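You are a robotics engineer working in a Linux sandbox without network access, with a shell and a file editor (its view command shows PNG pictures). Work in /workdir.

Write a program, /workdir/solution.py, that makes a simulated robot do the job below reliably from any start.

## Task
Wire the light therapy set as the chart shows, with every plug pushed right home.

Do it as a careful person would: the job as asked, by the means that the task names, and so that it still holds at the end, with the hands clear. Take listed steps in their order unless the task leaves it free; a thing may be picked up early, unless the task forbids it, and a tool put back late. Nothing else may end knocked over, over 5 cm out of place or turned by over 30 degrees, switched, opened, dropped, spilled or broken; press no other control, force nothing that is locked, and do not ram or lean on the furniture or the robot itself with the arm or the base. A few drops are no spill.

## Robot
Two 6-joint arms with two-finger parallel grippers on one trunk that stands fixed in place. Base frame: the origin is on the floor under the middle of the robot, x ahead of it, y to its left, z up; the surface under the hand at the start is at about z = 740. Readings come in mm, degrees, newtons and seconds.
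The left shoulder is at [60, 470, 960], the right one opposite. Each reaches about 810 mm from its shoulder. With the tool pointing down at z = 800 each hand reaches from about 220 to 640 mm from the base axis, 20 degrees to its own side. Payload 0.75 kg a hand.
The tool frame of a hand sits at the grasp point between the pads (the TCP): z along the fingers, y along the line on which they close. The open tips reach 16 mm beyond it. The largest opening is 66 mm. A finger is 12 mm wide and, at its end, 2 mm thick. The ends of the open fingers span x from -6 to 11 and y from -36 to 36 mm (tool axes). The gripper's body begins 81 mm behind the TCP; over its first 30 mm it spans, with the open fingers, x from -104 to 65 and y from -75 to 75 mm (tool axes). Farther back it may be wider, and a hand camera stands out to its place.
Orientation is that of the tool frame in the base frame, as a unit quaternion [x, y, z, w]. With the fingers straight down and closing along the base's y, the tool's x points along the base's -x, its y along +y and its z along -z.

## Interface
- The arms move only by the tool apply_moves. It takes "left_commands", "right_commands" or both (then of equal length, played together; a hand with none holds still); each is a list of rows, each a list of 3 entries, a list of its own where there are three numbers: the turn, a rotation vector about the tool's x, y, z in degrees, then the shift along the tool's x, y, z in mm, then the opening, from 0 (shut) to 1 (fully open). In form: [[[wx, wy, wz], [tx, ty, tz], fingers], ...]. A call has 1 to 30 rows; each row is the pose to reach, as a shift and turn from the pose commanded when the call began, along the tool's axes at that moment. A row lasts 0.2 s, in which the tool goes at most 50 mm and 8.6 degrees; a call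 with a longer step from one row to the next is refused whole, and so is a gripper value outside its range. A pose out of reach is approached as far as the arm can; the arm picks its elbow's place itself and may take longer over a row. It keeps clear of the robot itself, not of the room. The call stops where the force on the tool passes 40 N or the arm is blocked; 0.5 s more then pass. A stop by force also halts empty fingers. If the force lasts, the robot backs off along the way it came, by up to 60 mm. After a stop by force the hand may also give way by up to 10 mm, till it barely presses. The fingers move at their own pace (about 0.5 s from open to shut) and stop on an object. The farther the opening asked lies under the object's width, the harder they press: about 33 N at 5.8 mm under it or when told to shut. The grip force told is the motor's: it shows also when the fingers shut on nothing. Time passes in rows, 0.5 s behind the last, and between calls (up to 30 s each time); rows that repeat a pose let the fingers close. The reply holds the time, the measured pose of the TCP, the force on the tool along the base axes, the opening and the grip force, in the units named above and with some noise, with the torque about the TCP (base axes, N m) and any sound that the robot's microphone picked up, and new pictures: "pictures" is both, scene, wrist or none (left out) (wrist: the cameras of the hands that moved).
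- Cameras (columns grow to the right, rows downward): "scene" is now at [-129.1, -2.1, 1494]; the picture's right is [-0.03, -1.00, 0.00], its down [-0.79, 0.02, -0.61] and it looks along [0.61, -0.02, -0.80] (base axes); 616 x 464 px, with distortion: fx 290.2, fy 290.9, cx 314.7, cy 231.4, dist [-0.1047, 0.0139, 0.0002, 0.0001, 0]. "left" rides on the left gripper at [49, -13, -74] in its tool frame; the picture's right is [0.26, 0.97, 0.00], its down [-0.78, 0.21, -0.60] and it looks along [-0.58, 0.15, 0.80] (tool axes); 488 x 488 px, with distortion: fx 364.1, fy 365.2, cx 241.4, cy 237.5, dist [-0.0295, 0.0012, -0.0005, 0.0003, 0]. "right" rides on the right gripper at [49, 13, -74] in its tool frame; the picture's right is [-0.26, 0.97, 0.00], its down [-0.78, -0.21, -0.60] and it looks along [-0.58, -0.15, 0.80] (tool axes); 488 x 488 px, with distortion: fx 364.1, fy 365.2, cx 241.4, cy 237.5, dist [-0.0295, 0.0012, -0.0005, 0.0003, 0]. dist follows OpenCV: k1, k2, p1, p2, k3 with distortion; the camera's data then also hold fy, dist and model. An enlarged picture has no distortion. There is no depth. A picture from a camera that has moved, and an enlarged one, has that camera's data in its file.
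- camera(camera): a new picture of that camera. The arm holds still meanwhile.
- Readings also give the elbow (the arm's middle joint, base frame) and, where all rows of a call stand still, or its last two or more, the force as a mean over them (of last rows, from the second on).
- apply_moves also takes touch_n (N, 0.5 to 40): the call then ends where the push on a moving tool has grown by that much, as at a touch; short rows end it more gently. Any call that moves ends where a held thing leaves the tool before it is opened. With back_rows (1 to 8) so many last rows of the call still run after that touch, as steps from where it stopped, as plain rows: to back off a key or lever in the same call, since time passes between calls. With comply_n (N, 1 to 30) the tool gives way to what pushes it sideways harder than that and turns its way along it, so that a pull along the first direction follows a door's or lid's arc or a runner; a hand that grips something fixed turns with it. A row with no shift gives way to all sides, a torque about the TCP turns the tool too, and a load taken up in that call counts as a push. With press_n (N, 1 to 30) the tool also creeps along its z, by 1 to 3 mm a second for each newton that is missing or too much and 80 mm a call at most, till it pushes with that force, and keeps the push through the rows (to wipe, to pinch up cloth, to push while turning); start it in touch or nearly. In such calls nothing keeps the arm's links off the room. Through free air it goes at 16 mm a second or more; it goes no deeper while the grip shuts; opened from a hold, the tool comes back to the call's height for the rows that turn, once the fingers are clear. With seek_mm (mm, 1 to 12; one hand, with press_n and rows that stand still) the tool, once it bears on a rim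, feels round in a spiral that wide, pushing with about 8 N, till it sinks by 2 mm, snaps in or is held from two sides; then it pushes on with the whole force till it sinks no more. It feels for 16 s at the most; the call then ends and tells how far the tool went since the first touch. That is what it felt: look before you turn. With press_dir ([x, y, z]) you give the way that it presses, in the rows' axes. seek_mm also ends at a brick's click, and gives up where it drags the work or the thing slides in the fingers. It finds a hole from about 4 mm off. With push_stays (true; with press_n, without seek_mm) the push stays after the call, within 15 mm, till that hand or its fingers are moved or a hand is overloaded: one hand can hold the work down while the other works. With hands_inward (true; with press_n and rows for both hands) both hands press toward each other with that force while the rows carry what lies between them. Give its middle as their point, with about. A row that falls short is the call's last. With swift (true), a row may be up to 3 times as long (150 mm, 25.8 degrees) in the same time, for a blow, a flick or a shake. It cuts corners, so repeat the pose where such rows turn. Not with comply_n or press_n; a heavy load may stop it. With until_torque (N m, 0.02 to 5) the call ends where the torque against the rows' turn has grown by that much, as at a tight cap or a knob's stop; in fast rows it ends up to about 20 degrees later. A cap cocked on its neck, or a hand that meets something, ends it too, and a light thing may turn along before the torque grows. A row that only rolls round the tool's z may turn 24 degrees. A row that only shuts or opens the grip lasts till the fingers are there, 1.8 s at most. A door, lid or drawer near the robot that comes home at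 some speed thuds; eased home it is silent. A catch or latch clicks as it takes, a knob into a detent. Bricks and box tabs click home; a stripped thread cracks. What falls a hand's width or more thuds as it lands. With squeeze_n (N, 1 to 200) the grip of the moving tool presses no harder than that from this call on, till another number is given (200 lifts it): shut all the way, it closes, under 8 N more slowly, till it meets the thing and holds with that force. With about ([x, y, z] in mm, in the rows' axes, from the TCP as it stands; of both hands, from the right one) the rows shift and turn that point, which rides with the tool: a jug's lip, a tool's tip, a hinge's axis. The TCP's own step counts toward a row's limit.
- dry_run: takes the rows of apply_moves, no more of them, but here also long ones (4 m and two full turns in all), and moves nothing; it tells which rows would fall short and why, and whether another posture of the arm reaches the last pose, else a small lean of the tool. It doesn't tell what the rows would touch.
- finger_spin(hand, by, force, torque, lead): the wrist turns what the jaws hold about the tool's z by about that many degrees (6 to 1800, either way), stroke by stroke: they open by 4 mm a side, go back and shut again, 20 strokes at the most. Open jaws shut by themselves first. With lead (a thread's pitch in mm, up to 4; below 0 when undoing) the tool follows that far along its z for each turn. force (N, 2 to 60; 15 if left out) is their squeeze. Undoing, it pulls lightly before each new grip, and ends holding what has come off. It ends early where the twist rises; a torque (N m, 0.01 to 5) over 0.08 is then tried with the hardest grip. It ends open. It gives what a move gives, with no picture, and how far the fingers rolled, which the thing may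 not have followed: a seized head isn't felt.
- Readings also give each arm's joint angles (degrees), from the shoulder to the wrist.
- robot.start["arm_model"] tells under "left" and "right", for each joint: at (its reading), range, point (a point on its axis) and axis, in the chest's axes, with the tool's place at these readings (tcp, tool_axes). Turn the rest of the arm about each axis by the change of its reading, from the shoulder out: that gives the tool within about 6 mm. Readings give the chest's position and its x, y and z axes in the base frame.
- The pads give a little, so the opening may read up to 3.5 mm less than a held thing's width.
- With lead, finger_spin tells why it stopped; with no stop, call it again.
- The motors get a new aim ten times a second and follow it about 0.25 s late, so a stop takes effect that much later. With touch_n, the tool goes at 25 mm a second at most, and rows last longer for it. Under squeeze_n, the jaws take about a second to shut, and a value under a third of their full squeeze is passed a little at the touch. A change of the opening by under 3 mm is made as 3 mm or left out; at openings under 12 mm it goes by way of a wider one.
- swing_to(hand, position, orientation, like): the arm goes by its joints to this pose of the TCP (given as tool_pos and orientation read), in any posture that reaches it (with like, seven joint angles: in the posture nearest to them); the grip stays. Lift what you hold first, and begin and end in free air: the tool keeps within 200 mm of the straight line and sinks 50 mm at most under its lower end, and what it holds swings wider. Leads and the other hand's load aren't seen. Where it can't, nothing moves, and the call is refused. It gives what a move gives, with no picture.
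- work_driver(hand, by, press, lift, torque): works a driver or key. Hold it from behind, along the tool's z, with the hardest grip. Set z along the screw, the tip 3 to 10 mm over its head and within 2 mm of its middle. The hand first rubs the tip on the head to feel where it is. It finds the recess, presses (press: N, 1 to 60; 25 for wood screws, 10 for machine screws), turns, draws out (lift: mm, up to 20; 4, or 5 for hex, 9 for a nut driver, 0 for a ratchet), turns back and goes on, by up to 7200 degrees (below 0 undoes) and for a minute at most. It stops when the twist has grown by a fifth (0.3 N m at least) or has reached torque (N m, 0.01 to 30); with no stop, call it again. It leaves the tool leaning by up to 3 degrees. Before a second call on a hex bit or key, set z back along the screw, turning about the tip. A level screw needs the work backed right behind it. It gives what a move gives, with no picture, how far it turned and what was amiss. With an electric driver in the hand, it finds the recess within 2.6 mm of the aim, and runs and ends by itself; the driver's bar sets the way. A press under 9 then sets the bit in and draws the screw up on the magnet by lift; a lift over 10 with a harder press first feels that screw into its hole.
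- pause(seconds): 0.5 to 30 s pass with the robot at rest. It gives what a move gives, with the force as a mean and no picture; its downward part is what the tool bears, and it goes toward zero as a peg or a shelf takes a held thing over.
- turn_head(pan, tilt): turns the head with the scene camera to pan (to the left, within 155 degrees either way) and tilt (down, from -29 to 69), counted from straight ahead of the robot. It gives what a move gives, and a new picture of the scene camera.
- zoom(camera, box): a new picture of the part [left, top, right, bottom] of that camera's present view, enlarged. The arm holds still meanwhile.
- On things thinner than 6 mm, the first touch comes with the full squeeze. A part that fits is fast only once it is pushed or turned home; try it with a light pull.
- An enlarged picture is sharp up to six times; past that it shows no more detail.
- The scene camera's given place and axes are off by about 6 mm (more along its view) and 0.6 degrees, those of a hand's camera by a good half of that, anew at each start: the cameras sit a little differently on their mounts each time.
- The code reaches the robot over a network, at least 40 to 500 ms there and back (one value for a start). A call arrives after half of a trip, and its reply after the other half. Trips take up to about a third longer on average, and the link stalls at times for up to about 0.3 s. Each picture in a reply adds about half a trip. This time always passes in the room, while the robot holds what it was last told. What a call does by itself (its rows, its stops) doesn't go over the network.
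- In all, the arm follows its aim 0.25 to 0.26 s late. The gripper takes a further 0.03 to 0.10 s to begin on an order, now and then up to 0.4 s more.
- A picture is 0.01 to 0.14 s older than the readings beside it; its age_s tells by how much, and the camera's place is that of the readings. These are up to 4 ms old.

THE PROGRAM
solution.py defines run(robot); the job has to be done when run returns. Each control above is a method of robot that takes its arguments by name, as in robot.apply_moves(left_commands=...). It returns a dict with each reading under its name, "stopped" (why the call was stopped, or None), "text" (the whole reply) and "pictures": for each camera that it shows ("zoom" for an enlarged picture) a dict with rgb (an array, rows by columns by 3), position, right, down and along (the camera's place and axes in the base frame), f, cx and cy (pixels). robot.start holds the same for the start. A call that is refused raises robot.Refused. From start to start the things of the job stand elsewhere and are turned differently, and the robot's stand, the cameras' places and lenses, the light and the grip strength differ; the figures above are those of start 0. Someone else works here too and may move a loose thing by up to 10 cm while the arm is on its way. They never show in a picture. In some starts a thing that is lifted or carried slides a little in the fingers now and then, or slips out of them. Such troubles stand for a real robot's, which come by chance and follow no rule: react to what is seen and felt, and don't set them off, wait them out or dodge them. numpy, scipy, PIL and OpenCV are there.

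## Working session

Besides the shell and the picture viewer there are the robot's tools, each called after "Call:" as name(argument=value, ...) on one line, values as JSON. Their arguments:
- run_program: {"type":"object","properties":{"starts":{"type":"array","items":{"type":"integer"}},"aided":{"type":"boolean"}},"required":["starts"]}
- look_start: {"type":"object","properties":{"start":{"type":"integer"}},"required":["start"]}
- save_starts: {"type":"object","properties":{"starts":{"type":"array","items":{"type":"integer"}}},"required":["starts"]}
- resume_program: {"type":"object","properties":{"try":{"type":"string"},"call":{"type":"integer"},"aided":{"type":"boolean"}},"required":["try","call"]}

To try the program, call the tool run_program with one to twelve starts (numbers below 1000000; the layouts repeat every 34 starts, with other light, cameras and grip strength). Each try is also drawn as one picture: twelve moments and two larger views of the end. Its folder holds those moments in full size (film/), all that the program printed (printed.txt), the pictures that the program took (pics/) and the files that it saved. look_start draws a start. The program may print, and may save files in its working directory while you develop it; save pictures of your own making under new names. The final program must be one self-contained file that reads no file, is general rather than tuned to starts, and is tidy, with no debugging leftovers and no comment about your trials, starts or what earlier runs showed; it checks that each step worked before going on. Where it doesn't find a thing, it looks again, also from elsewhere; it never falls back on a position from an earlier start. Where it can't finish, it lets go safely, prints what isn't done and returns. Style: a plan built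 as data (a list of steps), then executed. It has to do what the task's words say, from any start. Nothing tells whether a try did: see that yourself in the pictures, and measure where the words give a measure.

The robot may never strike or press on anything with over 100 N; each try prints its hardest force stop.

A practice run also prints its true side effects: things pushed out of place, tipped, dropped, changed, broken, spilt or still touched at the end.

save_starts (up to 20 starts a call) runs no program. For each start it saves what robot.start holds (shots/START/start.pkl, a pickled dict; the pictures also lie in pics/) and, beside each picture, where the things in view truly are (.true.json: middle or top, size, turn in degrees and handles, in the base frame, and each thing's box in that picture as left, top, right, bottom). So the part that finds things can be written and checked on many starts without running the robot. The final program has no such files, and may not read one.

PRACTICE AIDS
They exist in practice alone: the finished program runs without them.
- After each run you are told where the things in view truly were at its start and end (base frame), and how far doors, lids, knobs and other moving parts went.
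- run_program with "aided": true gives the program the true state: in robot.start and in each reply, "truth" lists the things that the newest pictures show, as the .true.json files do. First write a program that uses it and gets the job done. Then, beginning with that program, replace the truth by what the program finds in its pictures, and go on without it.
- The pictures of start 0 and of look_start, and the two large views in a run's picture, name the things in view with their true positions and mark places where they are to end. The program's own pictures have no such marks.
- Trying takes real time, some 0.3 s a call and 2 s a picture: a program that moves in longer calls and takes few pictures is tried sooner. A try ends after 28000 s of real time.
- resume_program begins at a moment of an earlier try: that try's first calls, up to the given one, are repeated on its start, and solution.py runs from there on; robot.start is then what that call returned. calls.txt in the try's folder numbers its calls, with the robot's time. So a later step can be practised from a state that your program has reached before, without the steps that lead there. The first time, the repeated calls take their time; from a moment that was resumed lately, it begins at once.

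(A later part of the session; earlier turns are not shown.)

```bash
cd /workdir && ls && ls runs src dev && cat runs/011_start12/trace.txt | cut -c1-220 | head -150
```

```text
dev
pics
runs
shots
solution.py
src
start0
dev:
base.py
exp1.py
fk.py
load.py
m.png
m2.png
mont.py
rect.py
run1.py
run2.py
run3.py
run4.py
s2.py
sc.png
scenes0.png
scenes1.png
scenes2.png
scenes3.png
survey.py
t1.py
t2.py
t3.py
t4.py
t5.py
t6.py
trace.py
vis.py

runs:
002_start1
004_start0
005_start0
006_start10
006_start12
006_start27
007_start10
007_start12
008_start12
009_start12
009_start46
010_start12
011_start12

src:
a_geom.py
b_arm.py
c_view.py
  #6 camera None ['taken']
   settle [ 0.17 -1.69 -0.8 ] [-0.08 -0.16 -0.01 -0.56  0.5   0.43] [-0.29 -1.07  0.51  0.09 -0.09 -0.3 ]
   settle [-0.17  0.72 -1.21] [ 0.06 -0.07 -0.14 -0.15  0.12  0.12] [-0.24 -1.14  0.36 -0.28  0.16  0.44]
   settle [-0.32  0.64 -0.58] [ 0.08 -0.09  0.08 -0.05 -0.31 -0.12] [ 0.21 -1.23 -0.24 -0.33 -0.15  0.32]
#11 down p [-0.32  0.64 -0.58] rot [0.09 0.35 0.1 ] lead [ 0.21 -1.23 -0.24 -0.33 -0.15  0.32] F [-0.8, 0.5, -4.3] w 34.0 0.1
  #12 camera None ['taken']
#13 shut p [-0.33  0.54 -0.28] rot [0.09 0.35 0.09] lead [ 0.2  -1.21 -0.22 -0.3  -0.18  0.28] F [1.5, -1.5, -0.1] w 13.5 33.6
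    truth black plug [377.0, 50.0, 756.0] -43.0 90
    truth black plug [419.0, 50.0, 757.0] -164.0 90
#14 lifted p [419.11  59.06 826.85] rot  lead [ 0.23 -1.44 -0.12 -0.13 -0.31  0.11] F [0.4, 0.2, -6.0] w 13.5 32.7
  #15 camera None ['taken']
  #18 camera None ['taken']
inhand [[ 2.01  0.52  0.74]
 [ 2.82  0.07  0.81]
 [ 2.22  0.89  1.29]
 [ 2.07  0.13  1.15]
 [ 1.93  0.03  0.8 ]
 [ 2.82  0.36  1.21]
 [ 2.02 -0.18  0.85]
 [ 2.6   0.08  1.25]]
#30 8 tip [-7.47 -0.2  -0.82] rot [0.   0.35 0.4 ] lead [-0.22  0.06  0.2  -0.42 -0.54  0.62] F [-7.4  7.3  2.9] [('black plu', [499.0, 77.0, 765.0])]
#31 5 tip [-5.42  0.54 -0.84] rot [0.06 0.22 0.07] lead [-0.24  0.01  0.23 -0.41 -0.43 -0.3 ] F [-7.3  7.8  2.8] [('black plu', [501.0, 79.0, 765.0])]
#32 3 tip [-1.7  -1.4  -0.85] rot [ 0.02  0.07 -0.43] lead [-0.2   0.08  0.04 -0.48 -0.46  0.3 ] F [-8.5  9.5  3.3] [('black plu', [504.0, 77.0, 765.0])]
#33 x=-1.5 tip [-1.74 -1.23 -1.44] rot [0.12 0.35 0.15] lead [-0.34 -0.04  0.29 -0.28 -0.52 -0.17] F [-9.1  9.6  3.1] [('black plu', [504.0, 77.0, 765.0])]
#34 x=0 tip [-0.64 -1.28 -0.55] rot [0.1  0.35 0.13] lead [-0.37  0.11  0.18 -0.3  -0.55 -0.16] F [-7.6  9.3  2.7] [('black plu', [505.0, 77.0, 765.0])]
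#35 x=1 tip [ 0.25 -1.17 -1.88] rot [0.12 0.45 0.02] lead [-0.33 -0.    0.16 -0.41 -0.43  0.01] F [-8.2  9.4  1.6] [('black plu', [506.0, 77.0, 764.0])]
#36 x=2 tip [ 0.26 -1.13 -1.87] rot [ 0.14  0.45 -0.09] lead [-0.4   0.15 -0.16 -0.33 -0.29 -0.04] F [-8.3  8.2  2.4] [('black plu', [506.0, 77.0, 764.0])]
#37 x=3 tip [ 0.51 -1.55 -2.58] rot [0.1  0.68 0.  ] lead [-0.44  0.05 -0.01 -0.62 -0.45  0.04] F [-11.5   9.9   3. ] [('black plu', [506.0, 76.0, 764.0])]
#39 F=2 tip [ 0.42 -1.61 -2.67] rot [ 0.12  0.67 -0.11] lead [-0.89 -0.05 -0.05 -1.15 -0.65  0.21] F [-6.9  3.   2.2] [('black plu', [506.0, 76.0, 764.0])]
#40 F=4 tip [ 0.5  -1.65 -2.69] rot [ 0.26  0.68 -0.2 ] lead [-1.38 -0.18 -0.03 -1.62 -1.    0.36] F [-12.8   7.8   3.3] [('black plu', [506.0, 76.0, 764.0])]
#41 F=4 tip [ 0.5  -1.65 -2.69] rot [ 0.26  0.68 -0.2 ] lead [-1.39 -0.16 -0.05 -1.61 -0.99  0.34] F [-12.9   7.9   4. ] [('black plu', [506.0, 76.0, 764.0])]
#42 F=6 tip [ 0.51 -1.65 -2.75] rot [ 0.4   0.57 -0.29] lead [-1.93 -0.25 -0.17 -1.89 -1.22  0.27] F [-14.    7.1   2.9] [('black plu', [506.0, 76.0, 764.0])]
#43 F=6 tip [ 0.51 -1.65 -2.75] rot [ 0.4   0.57 -0.29] lead [-1.93 -0.25 -0.18 -1.89 -1.22  0.27] F [-14.3   6.9   2.8] [('black plu', [506.0, 76.0, 764.0])]
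#44 F=8 tip [ 0.55 -1.66 -2.79] rot [ 0.43  0.46 -0.39] lead [-2.44 -0.28 -0.41 -2.2  -1.29  0.21] F [-13.7   4.8   3.1] [('black plu', [506.0, 76.0, 764.0])]
#45 F=8 tip [ 0.55 -1.66 -2.79] rot [ 0.43  0.46 -0.39] lead [-2.44 -0.27 -0.42 -2.2  -1.29  0.2 ] F [-14.4   4.8   3.5] [('black plu', [506.0, 76.0, 764.0])]
#46 F=10 tip [ 1.   -1.84 -2.7 ] rot [ 0.78  0.21 -0.9 ] lead [-2.98 -0.37 -0.55 -2.29 -1.46  0.47] F [-16.9   7.7   5.1] [('black plu', [507.0, 76.0, 764.0])]
#47 F=12 tip [ 1.01 -1.94 -2.57] rot [ 0.92  0.11 -0.99] lead [-3.57 -0.39 -0.75 -2.54 -1.69  0.34] F [-21.8  10.5   3.6] [('black plu', [507.0, 76.0, 764.0])]
#48 F=14 tip [ 7.19 -1.97 -0.04] rot [ 0.7  -1.12 -1.48] lead [-3.76 -0.47 -0.83 -1.82 -0.9   0.11] F [-16.    2.3   1. ] [('black plu', [512.0, 76.0, 766.0])]
#49 F=16 tip [18.41  1.94  2.69] rot [ 0.57 -1.83 -1.06] lead [-3.78 -0.26 -1.22 -1.54 -0.69 -0.44] F [-18.6   8.7   1.8] [('black plu', [522.0, 80.0, 770.0])]
#50 F=18 tip [38.34  8.82  4.87] rot [ 0.58 -2.22 -0.68] lead [-3.26 -0.38 -0.94 -1.98 -0.85  0.21] F [-19.8   8.8   0.2] [('black plu', [540.0, 87.0, 774.0])]
#52 relax tip [40.63  2.81 -1.24] rot [0.15 0.45 0.3 ] lead [ 0.12  0.05  0.18 -0.36 -0.51  0.14] F [-10.5  10.8   1.8] [('black plu', [542.0, 81.0, 769.0])]
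  #55 camera None ['taken']
#56 away tip [18.69  2.22 39.63] rot [-0.36  0.89  0.55] lead [ 0.21 -1.6   0.79 -0.36 -0.13  0.28] F [  9.7 -10.5  -3.9] [('black plu', [535.0, 75.0, 748.0])]
  #57 camera None ['taken']
  #62 camera None ['taken']
   settle [-1.05 -0.22 -0.69] [-0.05 -0.1   0.04 -0.19 -0.15  0.23] [ 0.23 -1.02  0.56  0.36 -0.49 -0.28]
   settle [-0.81  0.16 -0.7 ] [-0.03 -0.12  0.12  0.08 -0.31  0.01] [-0.24 -1.13  0.68 -0.05 -0.8   0.33]
#66 down p [-0.81  0.16 -0.7 ] rot [ 0.2   0.19 -0.19] lead [-0.24 -1.13  0.68 -0.05 -0.8   0.33] F [2.2, -4.6, -4.6] w 34.6 0.1
  #67 camera None ['taken']
#68 shut p [-0.31  0.47 -0.9 ] rot [ 0.2   0.19 -0.19] lead [-0.17 -1.17  0.7  -0.09 -0.8   0.43] F [3.9, -4.2, 0.5] w 13.5 32.2
    truth red plug [294.0, 39.0, 756.0] -59.0 90
    truth red plug [336.0, 40.0, 757.0] -7.0 90
#69 lifted p [336.78  57.71 829.6 ] rot  lead [-0.14 -1.09 -0.22  0.61 -0.16 -0.29] F [-0.2, -0.1, -5.3] w 13.5 32.7
  #70 camera None ['taken']
  #73 camera None ['taken']
inhand [[ 3.11 -0.21  1.36]
 [ 3.61 -0.51  0.75]
 [ 3.01  0.1   1.14]
 [ 2.78  0.01  0.65]
 [ 2.77  0.    0.65]
 [ 3.63 -0.38  0.8 ]
 [ 3.19 -0.75  1.02]
 [ 3.17 -0.94  0.99]]
#85 8 tip [-9.02  1.01 -1.95] rot [-0.23  0.2   0.28] lead [-0.24  0.25  0.35 -0.33  0.13  0.18] F [ 0.2 -2.5  0.7] [('red plug', [479.0, 190.0, 764.0]), ('blue ligh', [560.0, 218.0, 813.0])]
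#86 5 tip [-4.37 -0.69  0.88] rot [ 0.13 -0.04 -0.29] lead [-0.25  0.42 -0.3  -0.38 -0.09 -0.02] F [-4.82  8.43  2.1 ] [('red plug', [484.0, 191.0, 767.0]), ('blue ligh', [560.0, 218.0, 813.0])]
#87 3 tip [-3.37 -1.76 -0.03] rot [-0.44  0.37  0.54] lead [-0.27  0.27 -0.01 -0.58 -0.45  0.47] F [-4.76  7.67  2.6 ] [('red plug', [485.0, 190.0, 766.0]), ('blue ligh', [560.0, 218.0, 813.0])]
#88 x=-1.5 tip [-3.   -1.58 -1.  ] rot [-0.14  0.34  0.12] lead [-0.4   0.24 -0.2  -0.39 -0.02 -0.27] F [-4.61  7.19  2.6 ] [('red plug', [485.0, 190.0, 765.0]), ('blue ligh', [560.0, 218.0, 813.0])]
#89 x=0 tip [-0.85 -0.85 -1.09] rot [-0.16  0.34  0.12] lead [-0.28  0.28 -0.32 -0.36  0.1  -0.2 ] F [-4.02  5.83  1.7 ] [('red plug', [487.0, 192.0, 765.0]), ('blue ligh', [560.0, 218.0, 813.0])]
#90 x=1 tip [-0.48 -1.65 -0.71] rot [-0.16  0.34  0.11] lead [-0.39  0.28 -0.21 -0.41 -0.03 -0.23] F [-5.05  7.45  2.  ] [('red plug', [488.0, 191.0, 765.0]), ('blue ligh', [560.0, 218.0, 813.0])]
#91 x=2 tip [-0.14 -2.05 -0.61] rot [-0.02  0.32 -0.1 ] lead [-0.5   0.28 -0.2  -0.36 -0.13 -0.12] F [-5.17  8.34  2.6 ] [('red plug', [488.0, 191.0, 766.0]), ('blue ligh', [560.0, 218.0, 813.0])]
#92 x=3 tip [-0.08 -2.08 -0.71] rot [-0.04  0.33  0.01] lead [-0.61  0.31 -0.28 -0.32 -0.14 -0.38] F [-5.51  9.19  3.  ] [('red plug', [488.0, 191.0, 765.0]), ('blue ligh', [560.0, 218.0, 813.0])]
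#94 F=2 tip [-0.11 -2.39 -0.96] rot [ 0.06  0.41 -0.55] lead [-0.93  0.23 -0.32 -1.03 -0.12  0.49] F [-7.36  7.5   3.1 ] [('red plug', [488.0, 191.0, 765.0]), ('blue ligh', [560.0, 218.0, 813.0])]
#95 F=4 tip [-0.01 -2.32 -0.98] rot [ 0.17  0.42 -0.55] lead [-1.44  0.14 -0.31 -1.56 -0.37  0.55] F [-9.85  8.26  1.6 ] [('red plug', [488.0, 191.0, 765.0]), ('blue ligh', [560.0, 218.0, 813.0])]
#96 F=4 tip [-0.01 -2.32 -0.98] rot [ 0.17  0.42 -0.55] lead [-1.45  0.15 -0.33 -1.55 -0.37  0.53] F [-9.4   8.63  1.1 ] [('red plug', [488.0, 191.0, 765.0]), ('blue ligh', [560.0, 218.0, 813.0])]
#97 F=6 tip [-0.03 -2.26 -1.07] rot [ 0.29  0.39 -0.52] lead [-1.99  0.04 -0.34 -2.   -0.61  0.46] F [-13.52   8.36   3.9 ] [('red plug', [488.0, 191.0, 765.0]), ('blue ligh', [560.0, 218.0, 813.0])]
#98 F=6 tip [-0.03 -2.26 -1.07] rot [ 0.29  0.39 -0.52] lead [-1.98  0.04 -0.34 -2.   -0.61  0.46] F [-11.67  10.05   3.3 ] [('red plug', [488.0, 191.0, 765.0]), ('blue ligh', [560.0, 218.0, 813.0])]
#99 F=8 tip [ 0.05 -2.33 -1.07] rot [ 0.31  0.27 -0.74] lead [-2.5   0.03 -0.57 -2.31 -0.55  0.47] F [-12.66   8.38   2.7 ] [('red plug', [488.0, 191.0, 765.0]), ('blue ligh', [560.0, 218.0, 813.0])]
#100 F=8 tip [ 0.05 -2.33 -1.07] rot [ 0.31  0.27 -0.74] lead [-2.51  0.04 -0.58 -2.31 -0.54  0.46] F [-13.44   6.11   2.5 ] [('red plug', [488.0, 191.0, 765.0]), ('blue ligh', [560.0, 218.0, 813.0])]
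#101 F=10 tip [ 0.82 -2.41 -1.08] rot [ 0.67 -0.01 -1.03] lead [-3.07 -0.15 -0.52 -2.35 -0.85  0.45] F [-13.81   7.82   3.2 ] [('red plug', [489.0, 191.0, 765.0]), ('blue ligh', [560.0, 218.0, 813.0])]
#102 F=12 tip [ 1.74 -2.85 -0.69] rot [ 0.68 -0.24 -1.26] lead [-3.64 -0.16 -0.72 -2.52 -0.8   0.32] F [-16.59   8.04   4.4 ] [('red plug', [490.0, 191.0, 766.0]), ('blue ligh', [561.0, 219.0, 813.0])]
#103 F=14 tip [17.57 -0.08  4.35] rot [ 0.2  -1.38 -1.19] lead [-2.7  -0.15 -0.29 -1.95 -0.27  0.82] F [-10.46   4.02  -0.2 ] [('red plug', [504.0, 199.0, 770.0]), ('blue ligh', [565.0, 220.0, 813.0])]
#104 F=16 tip [32.89  0.91  5.42] rot [ 0.27 -1.63 -1.1 ] lead [-3.33 -0.02 -0.69 -2.09 -0.5   0.34] F [-15.39   7.84   3.  ] [('red plug', [517.0, 205.0, 770.0])]
  #105 apply_moves None ['heard: snap']
#105 F=18 tip [50.21  1.89  5.72] rot [ 0.16 -2.02 -0.79] lead [-3.75 -0.17 -0.79 -2.11 -0.56 -0.29] F [-17.25   7.63   2.6 ] [('red plug', [534.0, 211.0, 770.0])]
#106 F=20 tip [66.1   0.49  4.15] rot [ 0.36 -1.83 -1.3 ] lead [-4.42 -0.47 -0.72 -2.95 -0.93  0.35] F [-16.99   8.39   0.5 ] [('red plug', [546.0, 214.0, 770.0])]
#108 relax tip [77.45  6.73  3.8 ] rot [-0.22 -0.49  0.36] lead [ 1.08  0.67 -0.36  0.37  0.44  0.39] F [-0.56  7.6   2.4 ] [('red plug', [555.0, 223.0, 770.0])]
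  #111 camera None ['taken']
#112 away tip [46.35  0.23 46.16] rot [-0.53  0.69 -0.56] lead [ 0.22 -0.87 -0.14 -0.36  0.56 -0.12] F [ 4.76 -7.67 -4.6 ] [('red plug', [555.0, 223.0, 770.0])]
  #113 camera None ['taken']
```

```bash
cd /workdir && cat src/a_geom.py src/b_arm.py src/c_view.py
```

```text
import math

import cv2
import numpy as np
from scipy.optimize import least_squares
from scipy.spatial.transform import Rotation

# ---------------------------------------------------------------- geometry

UP = np.array([0.0, 0.0, 1.0])


def unit(v):
    v = np.asarray(v, float)
    return v / (np.linalg.norm(v, axis=-1, keepdims=True) + 1e-12)


def norm(v):
    return float(np.linalg.norm(v))


def turn(degrees):
    """Rotation matrix of a rotation vector."""
    return cv2.Rodrigues(np.radians(np.asarray(degrees, float)))[0]


def turn_of(matrix):
    return np.degrees(Rotation.from_matrix(matrix).as_rotvec())


def wrap(degrees):
    return (degrees + 180.0) % 360.0 - 180.0


def heading(v):
    return math.degrees(math.atan2(v[1], v[0]))


class Pose:
    """A rigid frame: rotation R and origin p."""

    def __init__(self, R=None, p=(0, 0, 0)):
        self.R = np.eye(3) if R is None else np.asarray(R, float)
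        self.p = np.asarray(p, float)

    @staticmethod
    def level(p, yaw):
        return Pose(turn([0, 0, yaw]), p)

    @staticmethod
    def small(x):
        """The frame with shift x[:3] and rotation vector x[3:]."""
        return Pose(turn(x[3:]), x[:3])

    def __mul__(self, other):
        return Pose(self.R @ other.R, self.R @ other.p + self.p)

    def __call__(self, points):
        return np.asarray(points, float) @ self.R.T + self.p

    def inverse(self):
        return Pose(self.R.T, -self.R.T @ self.p)

    def vector(self):
        return np.r_[self.p, turn_of(self.R)]

    def moved(self, shift):
        """Shifted along the base axes."""
        return Pose(self.R, self.p + shift)

    def ahead(self, x, y=0.0, z=0.0):
        """Shifted along its own axes."""
        return Pose(self.R, self([x, y, z]))

    def toward(self, other, part):
        return Pose(self.R @ turn(turn_of(self.R.T @ other.R) * part), self.p + (other.p - self.p) * part)

    @property
    def yaw(self):
        return heading(self.R[:, 0])


def hand_frame(pitch, roll=0.0):
    """Tool axes in a frame whose x is the way a plug points: fingers down, swung forward by
    pitch and rolled about the plug, with the camera behind."""
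    return Pose(turn([roll, 0, 0]) @ turn([0, -pitch, 0]) @ np.diag([-1.0, 1.0, -1.0]))


# ---------------------------------------------------------------- arms

SIDE = {"left": 1, "right": -1}
UPPER_ARM, FOREARM, HAND = np.array([60.0, 0.0, 300.0]), 300.0, 200.0
FULL_OPENING = 66.0
# How far a joint's command has to lead it (degrees) before it moves down or up.
LEAD_DOWN = np.array([-0.28, -1.15, -0.50, -0.18, -0.30, -0.45])
LEAD_UP = np.array([0.20, 0.42, 0.70, 0.18, 0.10, 0.45])


def shoulder(side):
    return np.array([60.0, 470.0 * side, 960.0])


def forward(side, q):
    R = turn([0, 0, -side * q[0]]) @ turn([0, q[1], 0])
    p = shoulder(side) + R @ UPPER_ARM
    R = R @ turn([0, q[2], 0])
    p = p + R[:, 2] * FOREARM
    R = R @ turn([0, 0, -side * q[3]]) @ turn([0, q[4], 0])
    return Pose(R @ turn([0, 0, -side * q[5]]), p + R[:, 2] * HAND)


def inverse(side, pose, near=None):
    """Elbow-up joint angles for a tool pose; the wrist as close to `near` as it can be."""
    w = pose.p - pose.R[:, 2] * HAND - shoulder(side)
    upper, crank = norm(UPPER_ARM), math.atan2(UPPER_ARM[0], UPPER_ARM[2])
    bend = math.acos(np.clip((w @ w - upper ** 2 - FOREARM ** 2) / (2 * upper * FOREARM), -1, 1))
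    lean = math.atan2(math.hypot(w[0], w[1]), w[2])
    lean -= math.atan2(FOREARM * math.sin(bend), upper + FOREARM * math.cos(bend))
    arm = np.array([-side * heading(w), math.degrees(lean - crank), math.degrees(bend + crank)])
    M = (turn([0, 0, heading(w)]) @ turn([0, arm[1] + arm[2], 0])).T @ pose.R
    wrist = np.array([-side * heading(M[:, 2]), math.degrees(math.acos(np.clip(M[2, 2], -1, 1))),
                      -side * heading([-M[2, 0], M[2, 1]])])
    if near is not None:
        flipped = wrap(wrist * [1, -1, 1] + [180, 0, 180])
        wrist = min(wrist, flipped, key=lambda v: norm(wrap(v - near[3:])))
    return np.r_[arm, wrist]


class Arm:
    """One arm: its calibrated kinematics, and moves that allow for the joints' friction."""

    def __init__(self, link, name):
        self.link, self.name, self.side = link, name, SIDE[name]
        self.offsets = np.zeros(6)
        self.mount = np.zeros(6)
        self.opening = FULL_OPENING
        self.aim = self.joints()
        self.lens = self.reading().inverse() * View(link.last["pictures"][name]).camera

    def value(self, key):
        return self.link.last[f"{self.name}_{key}"]

    def reading(self):
        return Pose(Rotation.from_quat(self.value("orientation")).as_matrix(), self.value("tool_pos"))

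    def joints(self, reading=None):
        return inverse(self.side, reading or self.reading(), np.delete(self.value("joint angles"), 2))

    def pose(self):
        """Where the tool truly is."""
        return forward(self.side, self.joints() + self.offsets)

    def solve(self, pose, near=None):
        """The joint readings at which the tool truly has this pose."""
        near = self.aim if near is None else near
        return inverse(self.side, pose, near + self.offsets) - self.offsets

    def camera(self, tool, mount=None):
        return tool * Pose.small(self.mount if mount is None else mount) * self.lens

    def view(self, picture):
        """The picture with the camera put where it truly is."""
        view = View(picture)
        view.joints = self.joints(view.camera * self.lens.inverse())
        view.tool = forward(self.side, view.joints + self.offsets)
        view.camera = self.camera(view.tool)
        return view

    def look(self):
        return self.view(self.link.call("camera", camera=self.name)["pictures"][self.name])

    def zoom(self, box):
        return self.view(self.link.call("zoom", camera=self.name, box=box)["pictures"]["zoom"])

    def send(self, aims, **options):
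        """Play joint aims as rows, one call."""
        start = forward(self.side, self.aim).inverse()
        rows = []
        for q in aims:
            step = (start * forward(self.side, q)).vector()
            rows.append([step[3:].tolist(), step[:3].tolist(), self.opening / FULL_OPENING])
        self.aim = aims[-1]
        return self.link.call("apply_moves", **{f"{self.name}_commands": rows}, **options)

    def lead(self, start, goal, lead):
        """The lead that makes each joint go from start to goal; one that is there keeps its own."""
        way = goal - start
        return np.where(way > 0.04, LEAD_UP, np.where(way < -0.04, LEAD_DOWN, lead))

    def path(self, pose, step):
        """Joint aims along the straight line to a pose."""
        here, q = self.pose(), self.joints()
        count = max(1, math.ceil(norm(pose.p - here.p) / step), math.ceil(norm(turn_of(here.R.T @ pose.R)) / 6.5))
        lead, aims = self.aim - q, []
        for k in range(1, count + 1):
            goal = self.solve(here.toward(pose, k / count), q)
            lead = self.lead(q, goal, lead)
            aims.append(goal + lead)
            q = goal
        return aims

    def go(self, pose, step=35.0, **options):
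        aims = self.path(pose, step)
        aims.append(aims[-1])
        while len(aims) > 30:
            self.send(aims[:28])
            aims = aims[28:]
        return self.send(aims, **options)

    def settle(self, pose, within=0.7, tries=5):
        """Nudge the joints until the tool is at the pose."""
        goal = self.solve(pose)
        for _ in range(tries):
            if norm(self.pose().p - pose.p) < within:
                break
            q = self.joints()
            miss, lead = goal - q, self.aim - q
            slack = (LEAD_UP - LEAD_DOWN) * 0.15
            lead = np.where(miss > 0.04, np.maximum(lead, LEAD_UP - slack),
                            np.where(miss < -0.04, np.minimum(lead, LEAD_DOWN + slack), lead))
            self.send([goal + lead] * 2)
            trace("   settle", self.pose().p - pose.p, goal - self.joints(), self.aim - self.joints())

    def grip(self, opening, **options):
        self.opening = opening
        return self.send([self.aim] * 3, **options)


class Link:
    """The robot, with its latest readings."""

    def __init__(self, robot):
        self.robot, self.last = robot, robot.start

    def call(self, name, **arguments):
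        reply = getattr(self.robot, name)(**arguments)
        record(name, arguments, reply)
        if "left_tool_pos" in reply:
            self.last = reply
        return reply


# ---------------------------------------------------------------- pictures and edge models

class View:
    """A picture with its camera."""

    def __init__(self, picture):
        self.image = picture["rgb"].astype(np.float32)
        u, _, vt = np.linalg.svd(np.array([picture["right"], picture["down"], picture["along"]], float).T)
        self.camera = Pose(u @ vt, picture["position"])
        self.f = np.array([picture["f"], picture.get("fy", picture["f"])])
        self.centre = np.array([picture["cx"], picture["cy"]])
        self.dist = np.array(picture.get("dist", np.zeros(5)), float)
        self.size = np.array(self.image.shape[1::-1])

    def project(self, points):
        local = (np.asarray(points, float) - self.camera.p) @ self.camera.R
        x = local[..., :2] / np.maximum(local[..., 2:], 1e-3)
        r2 = np.minimum((x * x).sum(-1, keepdims=True), 3.0)
        k1, k2, p1, p2 = self.dist[:4]
        x = x * (1 + k1 * r2 + k2 * r2 * r2 + 2 * (x @ [p2, p1])[..., None]) + r2 * [p2, p1]
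        return x * self.f + self.centre

    def ray(self, pixels):
        pixels = np.asarray(pixels, float)
        x = ((pixels - self.centre) / self.f).reshape(-1, 1, 2)
        x = cv2.undistortPoints(x, np.eye(3), self.dist).reshape(-1, 2)
        return unit(np.c_[x, np.ones(len(x))] @ self.camera.R.T).reshape(pixels.shape[:-1] + (3,))

    def on_level(self, pixels, z):
        ray = self.ray(pixels)
        return self.camera.p + ray * ((z - self.camera.p[2]) / np.minimum(ray[..., 2:], -1e-3))

    def shows(self, pixels, margin=2):
        return ((pixels > margin) & (pixels < self.size - 1 - margin)).all(-1)

    def sample(self, pixels, image=None):
        pixels = pixels.astype(np.float32)
        return cv2.remap(self.image if image is None else image, pixels[..., 0], pixels[..., 1],
                         cv2.INTER_LINEAR, borderMode=cv2.BORDER_REPLICATE)
```

```bash
cd /workdir && cat dev/trace.py dev/exp1.py dev/run4.py dev/load.py
```

```text
import pickle, time
np.set_printoptions(suppress=True, linewidth=220, precision=2)
_LOG = open("trace.txt", "w"); _N = [0]
def trace(*a):
    print(*[np.round(x, 2) if isinstance(x, (float, np.floating)) else x for x in a], file=_LOG, flush=True)
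def record(name, arguments, reply):
    _N[0] += 1
    r = dict(reply); r["pictures"] = {k: {a: b for a, b in p.items() if a != "rgb"} for k, p in reply.get("pictures", {}).items()}
    for k, p in reply.get("pictures", {}).items():
        cv2.imwrite(f"v{_N[0]:04d}_{k}.jpg", p["rgb"][..., ::-1], [cv2.IMWRITE_JPEG_QUALITY, 97])
    with open("calls.pkl", "ab") as f: pickle.dump((_N[0], name, arguments, r), f)
    skip = ("clock", "left_", "right_", "chest", "head", "left joints", "right joints")
    extra = [l for l in reply["text"].split("\n") if not l.startswith(skip) and "times; it has" not in l and l]
    if extra or reply["stopped"]: trace(f"  #{_N[0]} {name}", reply["stopped"], extra)
import sys
def circle(y,z,r,inner,outer,step=2.0):
    n=max(10,int(2*np.pi*r/step)); a=np.arange(n)*2*np.pi/n
    t=np.c_[np.zeros(n),-np.sin(a),np.cos(a)]; N=np.c_[np.zeros(n),np.cos(a),np.sin(a)]
    return np.c_[np.array([0,y,z])+r*N,t,N,np.tile(unit(np.subtract(outer,inner)),(n,1))]
def line(a,b,N,inner,outer,step=3.0):
    a=np.array(a,float);b=np.array(b,float); n=max(2,int(np.linalg.norm(b-a)/step)); k=(np.arange(n)+.5)/n
    return np.c_[a+k[:,None]*(b-a),np.tile(np.r_[unit(b-a),N,unit(np.subtract(outer,inner))],(n,1))]
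def rect(y0,y1,z0,z1,inner,outer):
    return np.vstack([line([0,y0,z0],[0,y1,z0],[0,0,-1],inner,outer),line([0,y0,z1],[0,y1,z1],[0,0,1],inner,outer),
      line([0,y0,z0],[0,y0,z1],[0,-1,0],inner,outer),line([0,y1,z0],[0,y1,z1],[0,1,0],inner,outer)])
WHITE=np.array([190,190,190.]); COL=dict(black=(20,28,22),blue=(20,90,170),yellow=(190,165,20),red=(165,35,20),purple=(110,85,160))
EC=np.vstack([circle(y*52,26,10.6,COL[c],WHITE) for y,c in zip((1.5,.5,-.5,-1.5),('black','blue','yellow','red'))]+[rect(-104.3,104.3,56.2,75.3,COL['purple'],WHITE)])
def proj_edges(v,E,T):
    X=T(E[:,:3]); u=v.project(X); d=v.project(X+.2*E[:,3:6]@T.R.T)-u; o=v.project(X+.2*E[:,6:9]@T.R.T)-u
    n=unit(np.c_[-d[:,1],d[:,0]]); n*=np.sign((n*o).sum(1))[:,None]
    return X,u,n
def coarse(v,E,T,rad,blur=2.):
    X,u,n=proj_edges(v,E,T)
    im=cv2.GaussianBlur(v.image,(0,0),blur); gx=cv2.Sobel(im,-1,1,0)/8; gy=cv2.Sobel(im,-1,0,1)/8
    mag=np.sqrt((gx*gx+gy*gy).sum(2,keepdims=True))+3; G=np.dstack([gx/mag,gy/mag])
    G=np.pad(G,((2*rad,2*rad),(2*rad,2*rad),(0,0))); S=np.zeros((2*rad+1,)*2,np.float32)
    for (a,b),nn,c in zip(np.round(u).astype(int),n,E[:,9:12]):
        if not v.shows(np.array([a,b]),-rad+1): continue
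        S+=G[b+rad:b+3*rad+1,a+rad:a+3*rad+1]@np.r_[nn[0]*c,nn[1]*c].astype(np.float32)
    j,i=np.unravel_index(S.argmax(),S.shape); m=u[v.shows(u)].mean(0)
    Q=turn(np.degrees(np.cross(v.ray(m),v.ray(m+[i-rad,j-rad]))))
    return Pose(Q@T.R,Q@(T.p-v.camera.p)+v.camera.p)
def fit(v,E,T,radii=(8,5,4,3,3,2,2,2),prior=(10,5)):
    T0=T
    for rad in radii:
        X,u,n=proj_edges(v,E,T); s=np.arange(-rad-2,rad+2.1,.5)
        P=v.sample(u[:,None]+s[None,:,None]*n[:,None])
        D=cv2.GaussianBlur(P,(0,1),1.2); D=D[:,2:]-D[:,:-2]; s=s[1:-1]
        g=(D*E[:,None,9:12]).sum(2); g=g*np.clip(g/(np.linalg.norm(D,axis=2)+1e-6),0,1)**4
        k=(g*np.exp(-.5*(s/rad)**2))[:,1:-1].argmax(1)+1; i=np.arange(len(k))
        a,b,c=g[i,k-1],g[i,k],g[i,k+1]
        off=s[k]+.5*np.clip(.5*(a-c)/np.minimum(a-2*b+c,-1e-6),-1,1)
        w=np.clip((b-4)/10,0,1)*v.shows(u)
        J=np.zeros((len(X),6))
        for j in range(6): J[:,j]=((v.project((T*Pose.small(np.eye(6)[j]*.1))(E[:,:3]))-u)*n).sum(1)/.1
        x=np.zeros(6); Wp=np.diag([1/prior[0]**2]*3+[1/prior[1]**2]*3); dev=(T0.inverse()*T).vector()
        for it in range(6):
            r=off-J@x; ww=w/(1+(r/max(.4,rad/6))**2)**2 if it else w/(1+(r/rad)**2)
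            H=J.T@(J*ww[:,None])+Wp; x=np.linalg.solve(H,J.T@(ww*off)-Wp@dev)
        T=T*Pose.small(x)
    r=off-J@x; ok=(abs(r)<1)&(w>.3)
    return T,ok,H
def calibrate(arm,ctrl):
    s=arm.side; D=[]
    for (x,y,z,yaw,pitch,roll) in [(-150,40,150,0,20,0),(-150,150,100,-55,30,0),(-130,110,80,-30,40,0),(-130,20,80,0,30,-20),(-90,26,45,0,30,0),(-130,20,80,0,30,20),(-120,60,80,0,15,0),(-140,40,90,0,45,0)]:
        arm.go(Pose.level(ctrl([x,y*s,z]),ctrl.yaw+yaw*s)*hand_frame(pitch,roll*s))
        v=arm.look(); T,ok,H=fit(v,EC,coarse(v,EC,ctrl,50))
        D.append((v.joints,v.camera.inverse()*T))
        def res(x):
            return np.r_[np.ravel([(ctrl.inverse()*arm.camera(forward(s,q+x[:6]),x[6:])*rel).vector()*[1,1,1,3,2,3] for q,rel in D]),x[:6]/3,x[6:9]/3,x[9:]/.4]
        o=least_squares(res,np.r_[arm.offsets,arm.mount]); arm.offsets,arm.mount=o.x[:6],o.x[6:]
        trace('cal',ok.sum(),(ctrl.inverse()*T).vector(),o.x,o.cost)
def state(arm,tag,ref=None):
    P=arm.pose()
    trace(f'#{_N[0]}',tag,'p',P.p if ref is None else (P.p-ref.p),'rot',turn_of(P.R@ref.R.T) if ref else '','lead',arm.aim-arm.joints(),'F',arm.value('wrist_force'),'w',arm.value('width'),arm.value('finger_force'))
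def truth(r,*names):
    for t in r.get('truth',[]):
        if any(n in t['name'] for n in names): trace('    truth',t['name'],t['centre'],t.get('yaw'),t.get('tilt'))
KJ=np.array([1.6,4.6,4.0,0.5,0.8,0.4])
def jacobian(s,q,point):
    P=forward(s,q); loc=P.inverse()(point)
    return np.array([(forward(s,q+np.eye(6)[j]*.01)(loc)-point)/.01 for j in range(6)]).T
def plugtruth(r,name,near):
    c=[t for t in r.get('truth',[]) if t['name']==name]
    c=[t for t in c if norm(np.array(t['centre'])-near)<12]
    return np.array(c[0]['centre']) if c else None
def run(robot):
    link=Link(robot); L,R=Arm(link,'left'),Arm(link,'right')
    for a in (L,R): a.go(Pose(p=[250,380*a.side,1050])*hand_frame(0))
    ctrl=Pose.level([530,0,740],0)
    L.offsets=np.array([-1.63,-0.31,0.79,4.41,-0.28,-1.26]); L.mount=np.array([2.3,-2.24,0.64,0.18,0.13,0.02])
    for (name,plug,pin,sock,pitch) in (('black plug',Pose.level([419,37,756.5],-90),10,ctrl.ahead(0,78,26),25),('red plug',Pose.level([335,36,756.5],-90),30,Pose.level([560,218,766],19).ahead(-42.5),20)):
        G=plug.ahead(-17)*hand_frame(pitch); G=G.ahead(0,0,-12.5)
        L.go(G.moved([0,0,80])); L.grip(34)
        L.go(G.ahead(0,0,-40)); L.look()
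        L.go(G.ahead(0,0,-8),step=10); L.go(G,step=4); L.settle(G,1.2,3); state(L,'down',G); L.look()
        L.grip(0); state(L,'shut',G); truth(link.last,name); inhand=L.pose().inverse()*plug
        L.go(G.moved([0,0,60]),step=15); state(L,'lifted'); L.look(); L.zoom([164,110,324,270])
        def at(d): return sock.ahead(-d)*inhand.inverse()
        mid=np.array([pin-(38+pin)/2,0,0]); est=[]
        L.go(at(pin+50).moved([0,0,30])); L.look()
        for d in (40,36,32,28,24,20,16,12):
            L.go(at(pin+d),step=8); P=L.pose(); c=plugtruth(link.last,name,(P*inhand)(mid))
            if c is not None: est.append((P*inhand).inverse()(c)-mid)
            if d in (40,24,12): L.zoom([164,110,324,270])
        trace('inhand',np.array(est)); inhand=inhand.ahead(*np.mean(est,0))
        def show(tag):
            P=sock.inverse()*L.pose()*inhand
            trace(f'#{_N[0]}',tag,'tip',P([pin,0,0]),'rot',turn_of(P.R),'lead',L.aim-L.joints(),'F',sock.R.T@L.value('wrist_force'),[ (t['name'][:9],t['centre']) for t in link.last['truth'] if (t['name']==name and norm(t['centre']-sock.p)<60) or (norm(t['centre']-sock.p)<70 and t.get('tilt')==0)])
        for d in (8,5,3):
            L.go(at(pin+d)); show(d)
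        corr=np.zeros(6)
        def push(x,F):
            nonlocal corr
            goal=L.solve(at(pin-x)); way=L.solve(at(pin-x-3))-goal
            tau=jacobian(L.side,goal+L.offsets,sock.p).T@(sock.R[:,0]*F)*.18/np.pi
            L.send([goal+np.where(way>0,LEAD_UP,LEAD_DOWN)*np.clip(abs(way)/.05,0,1)+tau/KJ+corr]*2)
        for x in (-1.5,0,1,2,3):
            push(x,0); show(f'x={x}')
        L.zoom([164,110,324,270])
        for F in (2,4,4,6,6,8,8,10,12,14,16,18,20,22,24):
            x=(sock.inverse()*L.pose()*inhand)([pin,0,0])[0]
            push(x+2,F); show(f'F={F}')
            if x>pin+6: break
        L.zoom([164,110,324,270])
        x=(sock.inverse()*L.pose()*inhand)([pin,0,0])[0]
        push(x,0); show('relax'); L.zoom([164,110,324,270])
        L.grip(32); L.look(); L.go(L.pose().ahead(0,0,-50)); show('away'); L.look()
        L.go(L.pose().moved([-50,0,50]))
import pickle,sys,os
def lib(*extra):
    ns={'trace':lambda *a:None,'record':lambda *a:None,'__name__':'lib'}
    import glob
    src=''.join(open(f).read() for f in sorted(glob.glob('/workdir/src/*.py')))
    exec(compile(src,'lib','exec'),ns)
    for e in extra: exec(open(e).read(),ns)
    ns['np'].set_printoptions(suppress=True,linewidth=220,precision=2)
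    return ns
def calls(run):
    out={}
    with open(f'/workdir/runs/{run}/calls.pkl','rb') as f:
        while True:
            try: n,name,args,r=pickle.load(f)
            except EOFError: break
            out[n]=(name,args,r)
    return out
def pic(run,C,n,k=None):
    import cv2
    k=k or list(C[n][2]['pictures'])[0]
    p=dict(C[n][2]['pictures'][k]); p['rgb']=cv2.imread(f'/workdir/runs/{run}/v{n:04d}_{k}.jpg')[...,::-1].copy(); return p
```

```bash
cd /workdir && ls runs/011_start12 runs/011_start12/film | head -80; cat runs/011_start12/printed.txt | tail -20; cat dev/mont.py
```

```text
runs/011_start12:
calls.pkl
calls.txt
film
film.png
pics
printed.txt
solution.py
trace.txt
v0006_left.jpg
v0012_left.jpg
v0015_left.jpg
v0016_zoom.jpg
v0018_left.jpg
v0020_zoom.jpg
v0025_zoom.jpg
v0029_zoom.jpg
v0038_zoom.jpg
v0051_zoom.jpg
v0053_zoom.jpg
v0055_left.jpg
v0057_left.jpg
v0062_left.jpg
v0067_left.jpg
v0070_left.jpg
v0071_zoom.jpg
v0073_left.jpg
v0075_zoom.jpg
v0080_zoom.jpg
v0084_zoom.jpg
v0093_zoom.jpg
v0107_zoom.jpg
v0109_zoom.jpg
v0111_left.jpg
v0113_left.jpg

runs/011_start12/film:
00_0s.png
01_14s.png
02_27s.png
03_38s.png
04_51s.png
05_62s.png
06_73s.png
07_86s.png
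08_96s.png
09_108s.png
10_121s.png
11_134s.png
import sys,cv2,numpy as np
# usage: mont.py out cols size files...
out=sys.argv[1]; cols=int(sys.argv[2]); size=int(sys.argv[3]); fs=sys.argv[4:]
ims=[]
for f in fs:
    im=cv2.imread(f); s=size/im.shape[1]
    im=cv2.resize(im,None,fx=s,fy=s,interpolation=cv2.INTER_AREA if s<1 else cv2.INTER_CUBIC)
    cv2.putText(im,f.split('/')[-1][:-4],(3,12),0,0.42,(255,0,255),1)
    ims.append(im)
H=max(i.shape[0] for i in ims)
ims=[cv2.copyMakeBorder(i,0,H-i.shape[0],0,size-i.shape[1],0) for i in ims]
while len(ims)%cols: ims.append(np.zeros_like(ims[0]))
cv2.imwrite(out,np.vstack([np.hstack(ims[i:i+cols]) for i in range(0,len(ims),cols)]))
```

```bash
cd /workdir/runs/011_start12 && python3 ../../dev/mont.py ../../dev/m.png 4 380 v0012_left.jpg v0029_zoom.jpg v0038_zoom.jpg v0051_zoom.jpg v0055_left.jpg v0057_left.jpg v0073_left.jpg v0084_zoom.jpg v0093_zoom.jpg v0109_zoom.jpg v0111_left.jpg v0113_left.jpg
```

```text
(no output)
```

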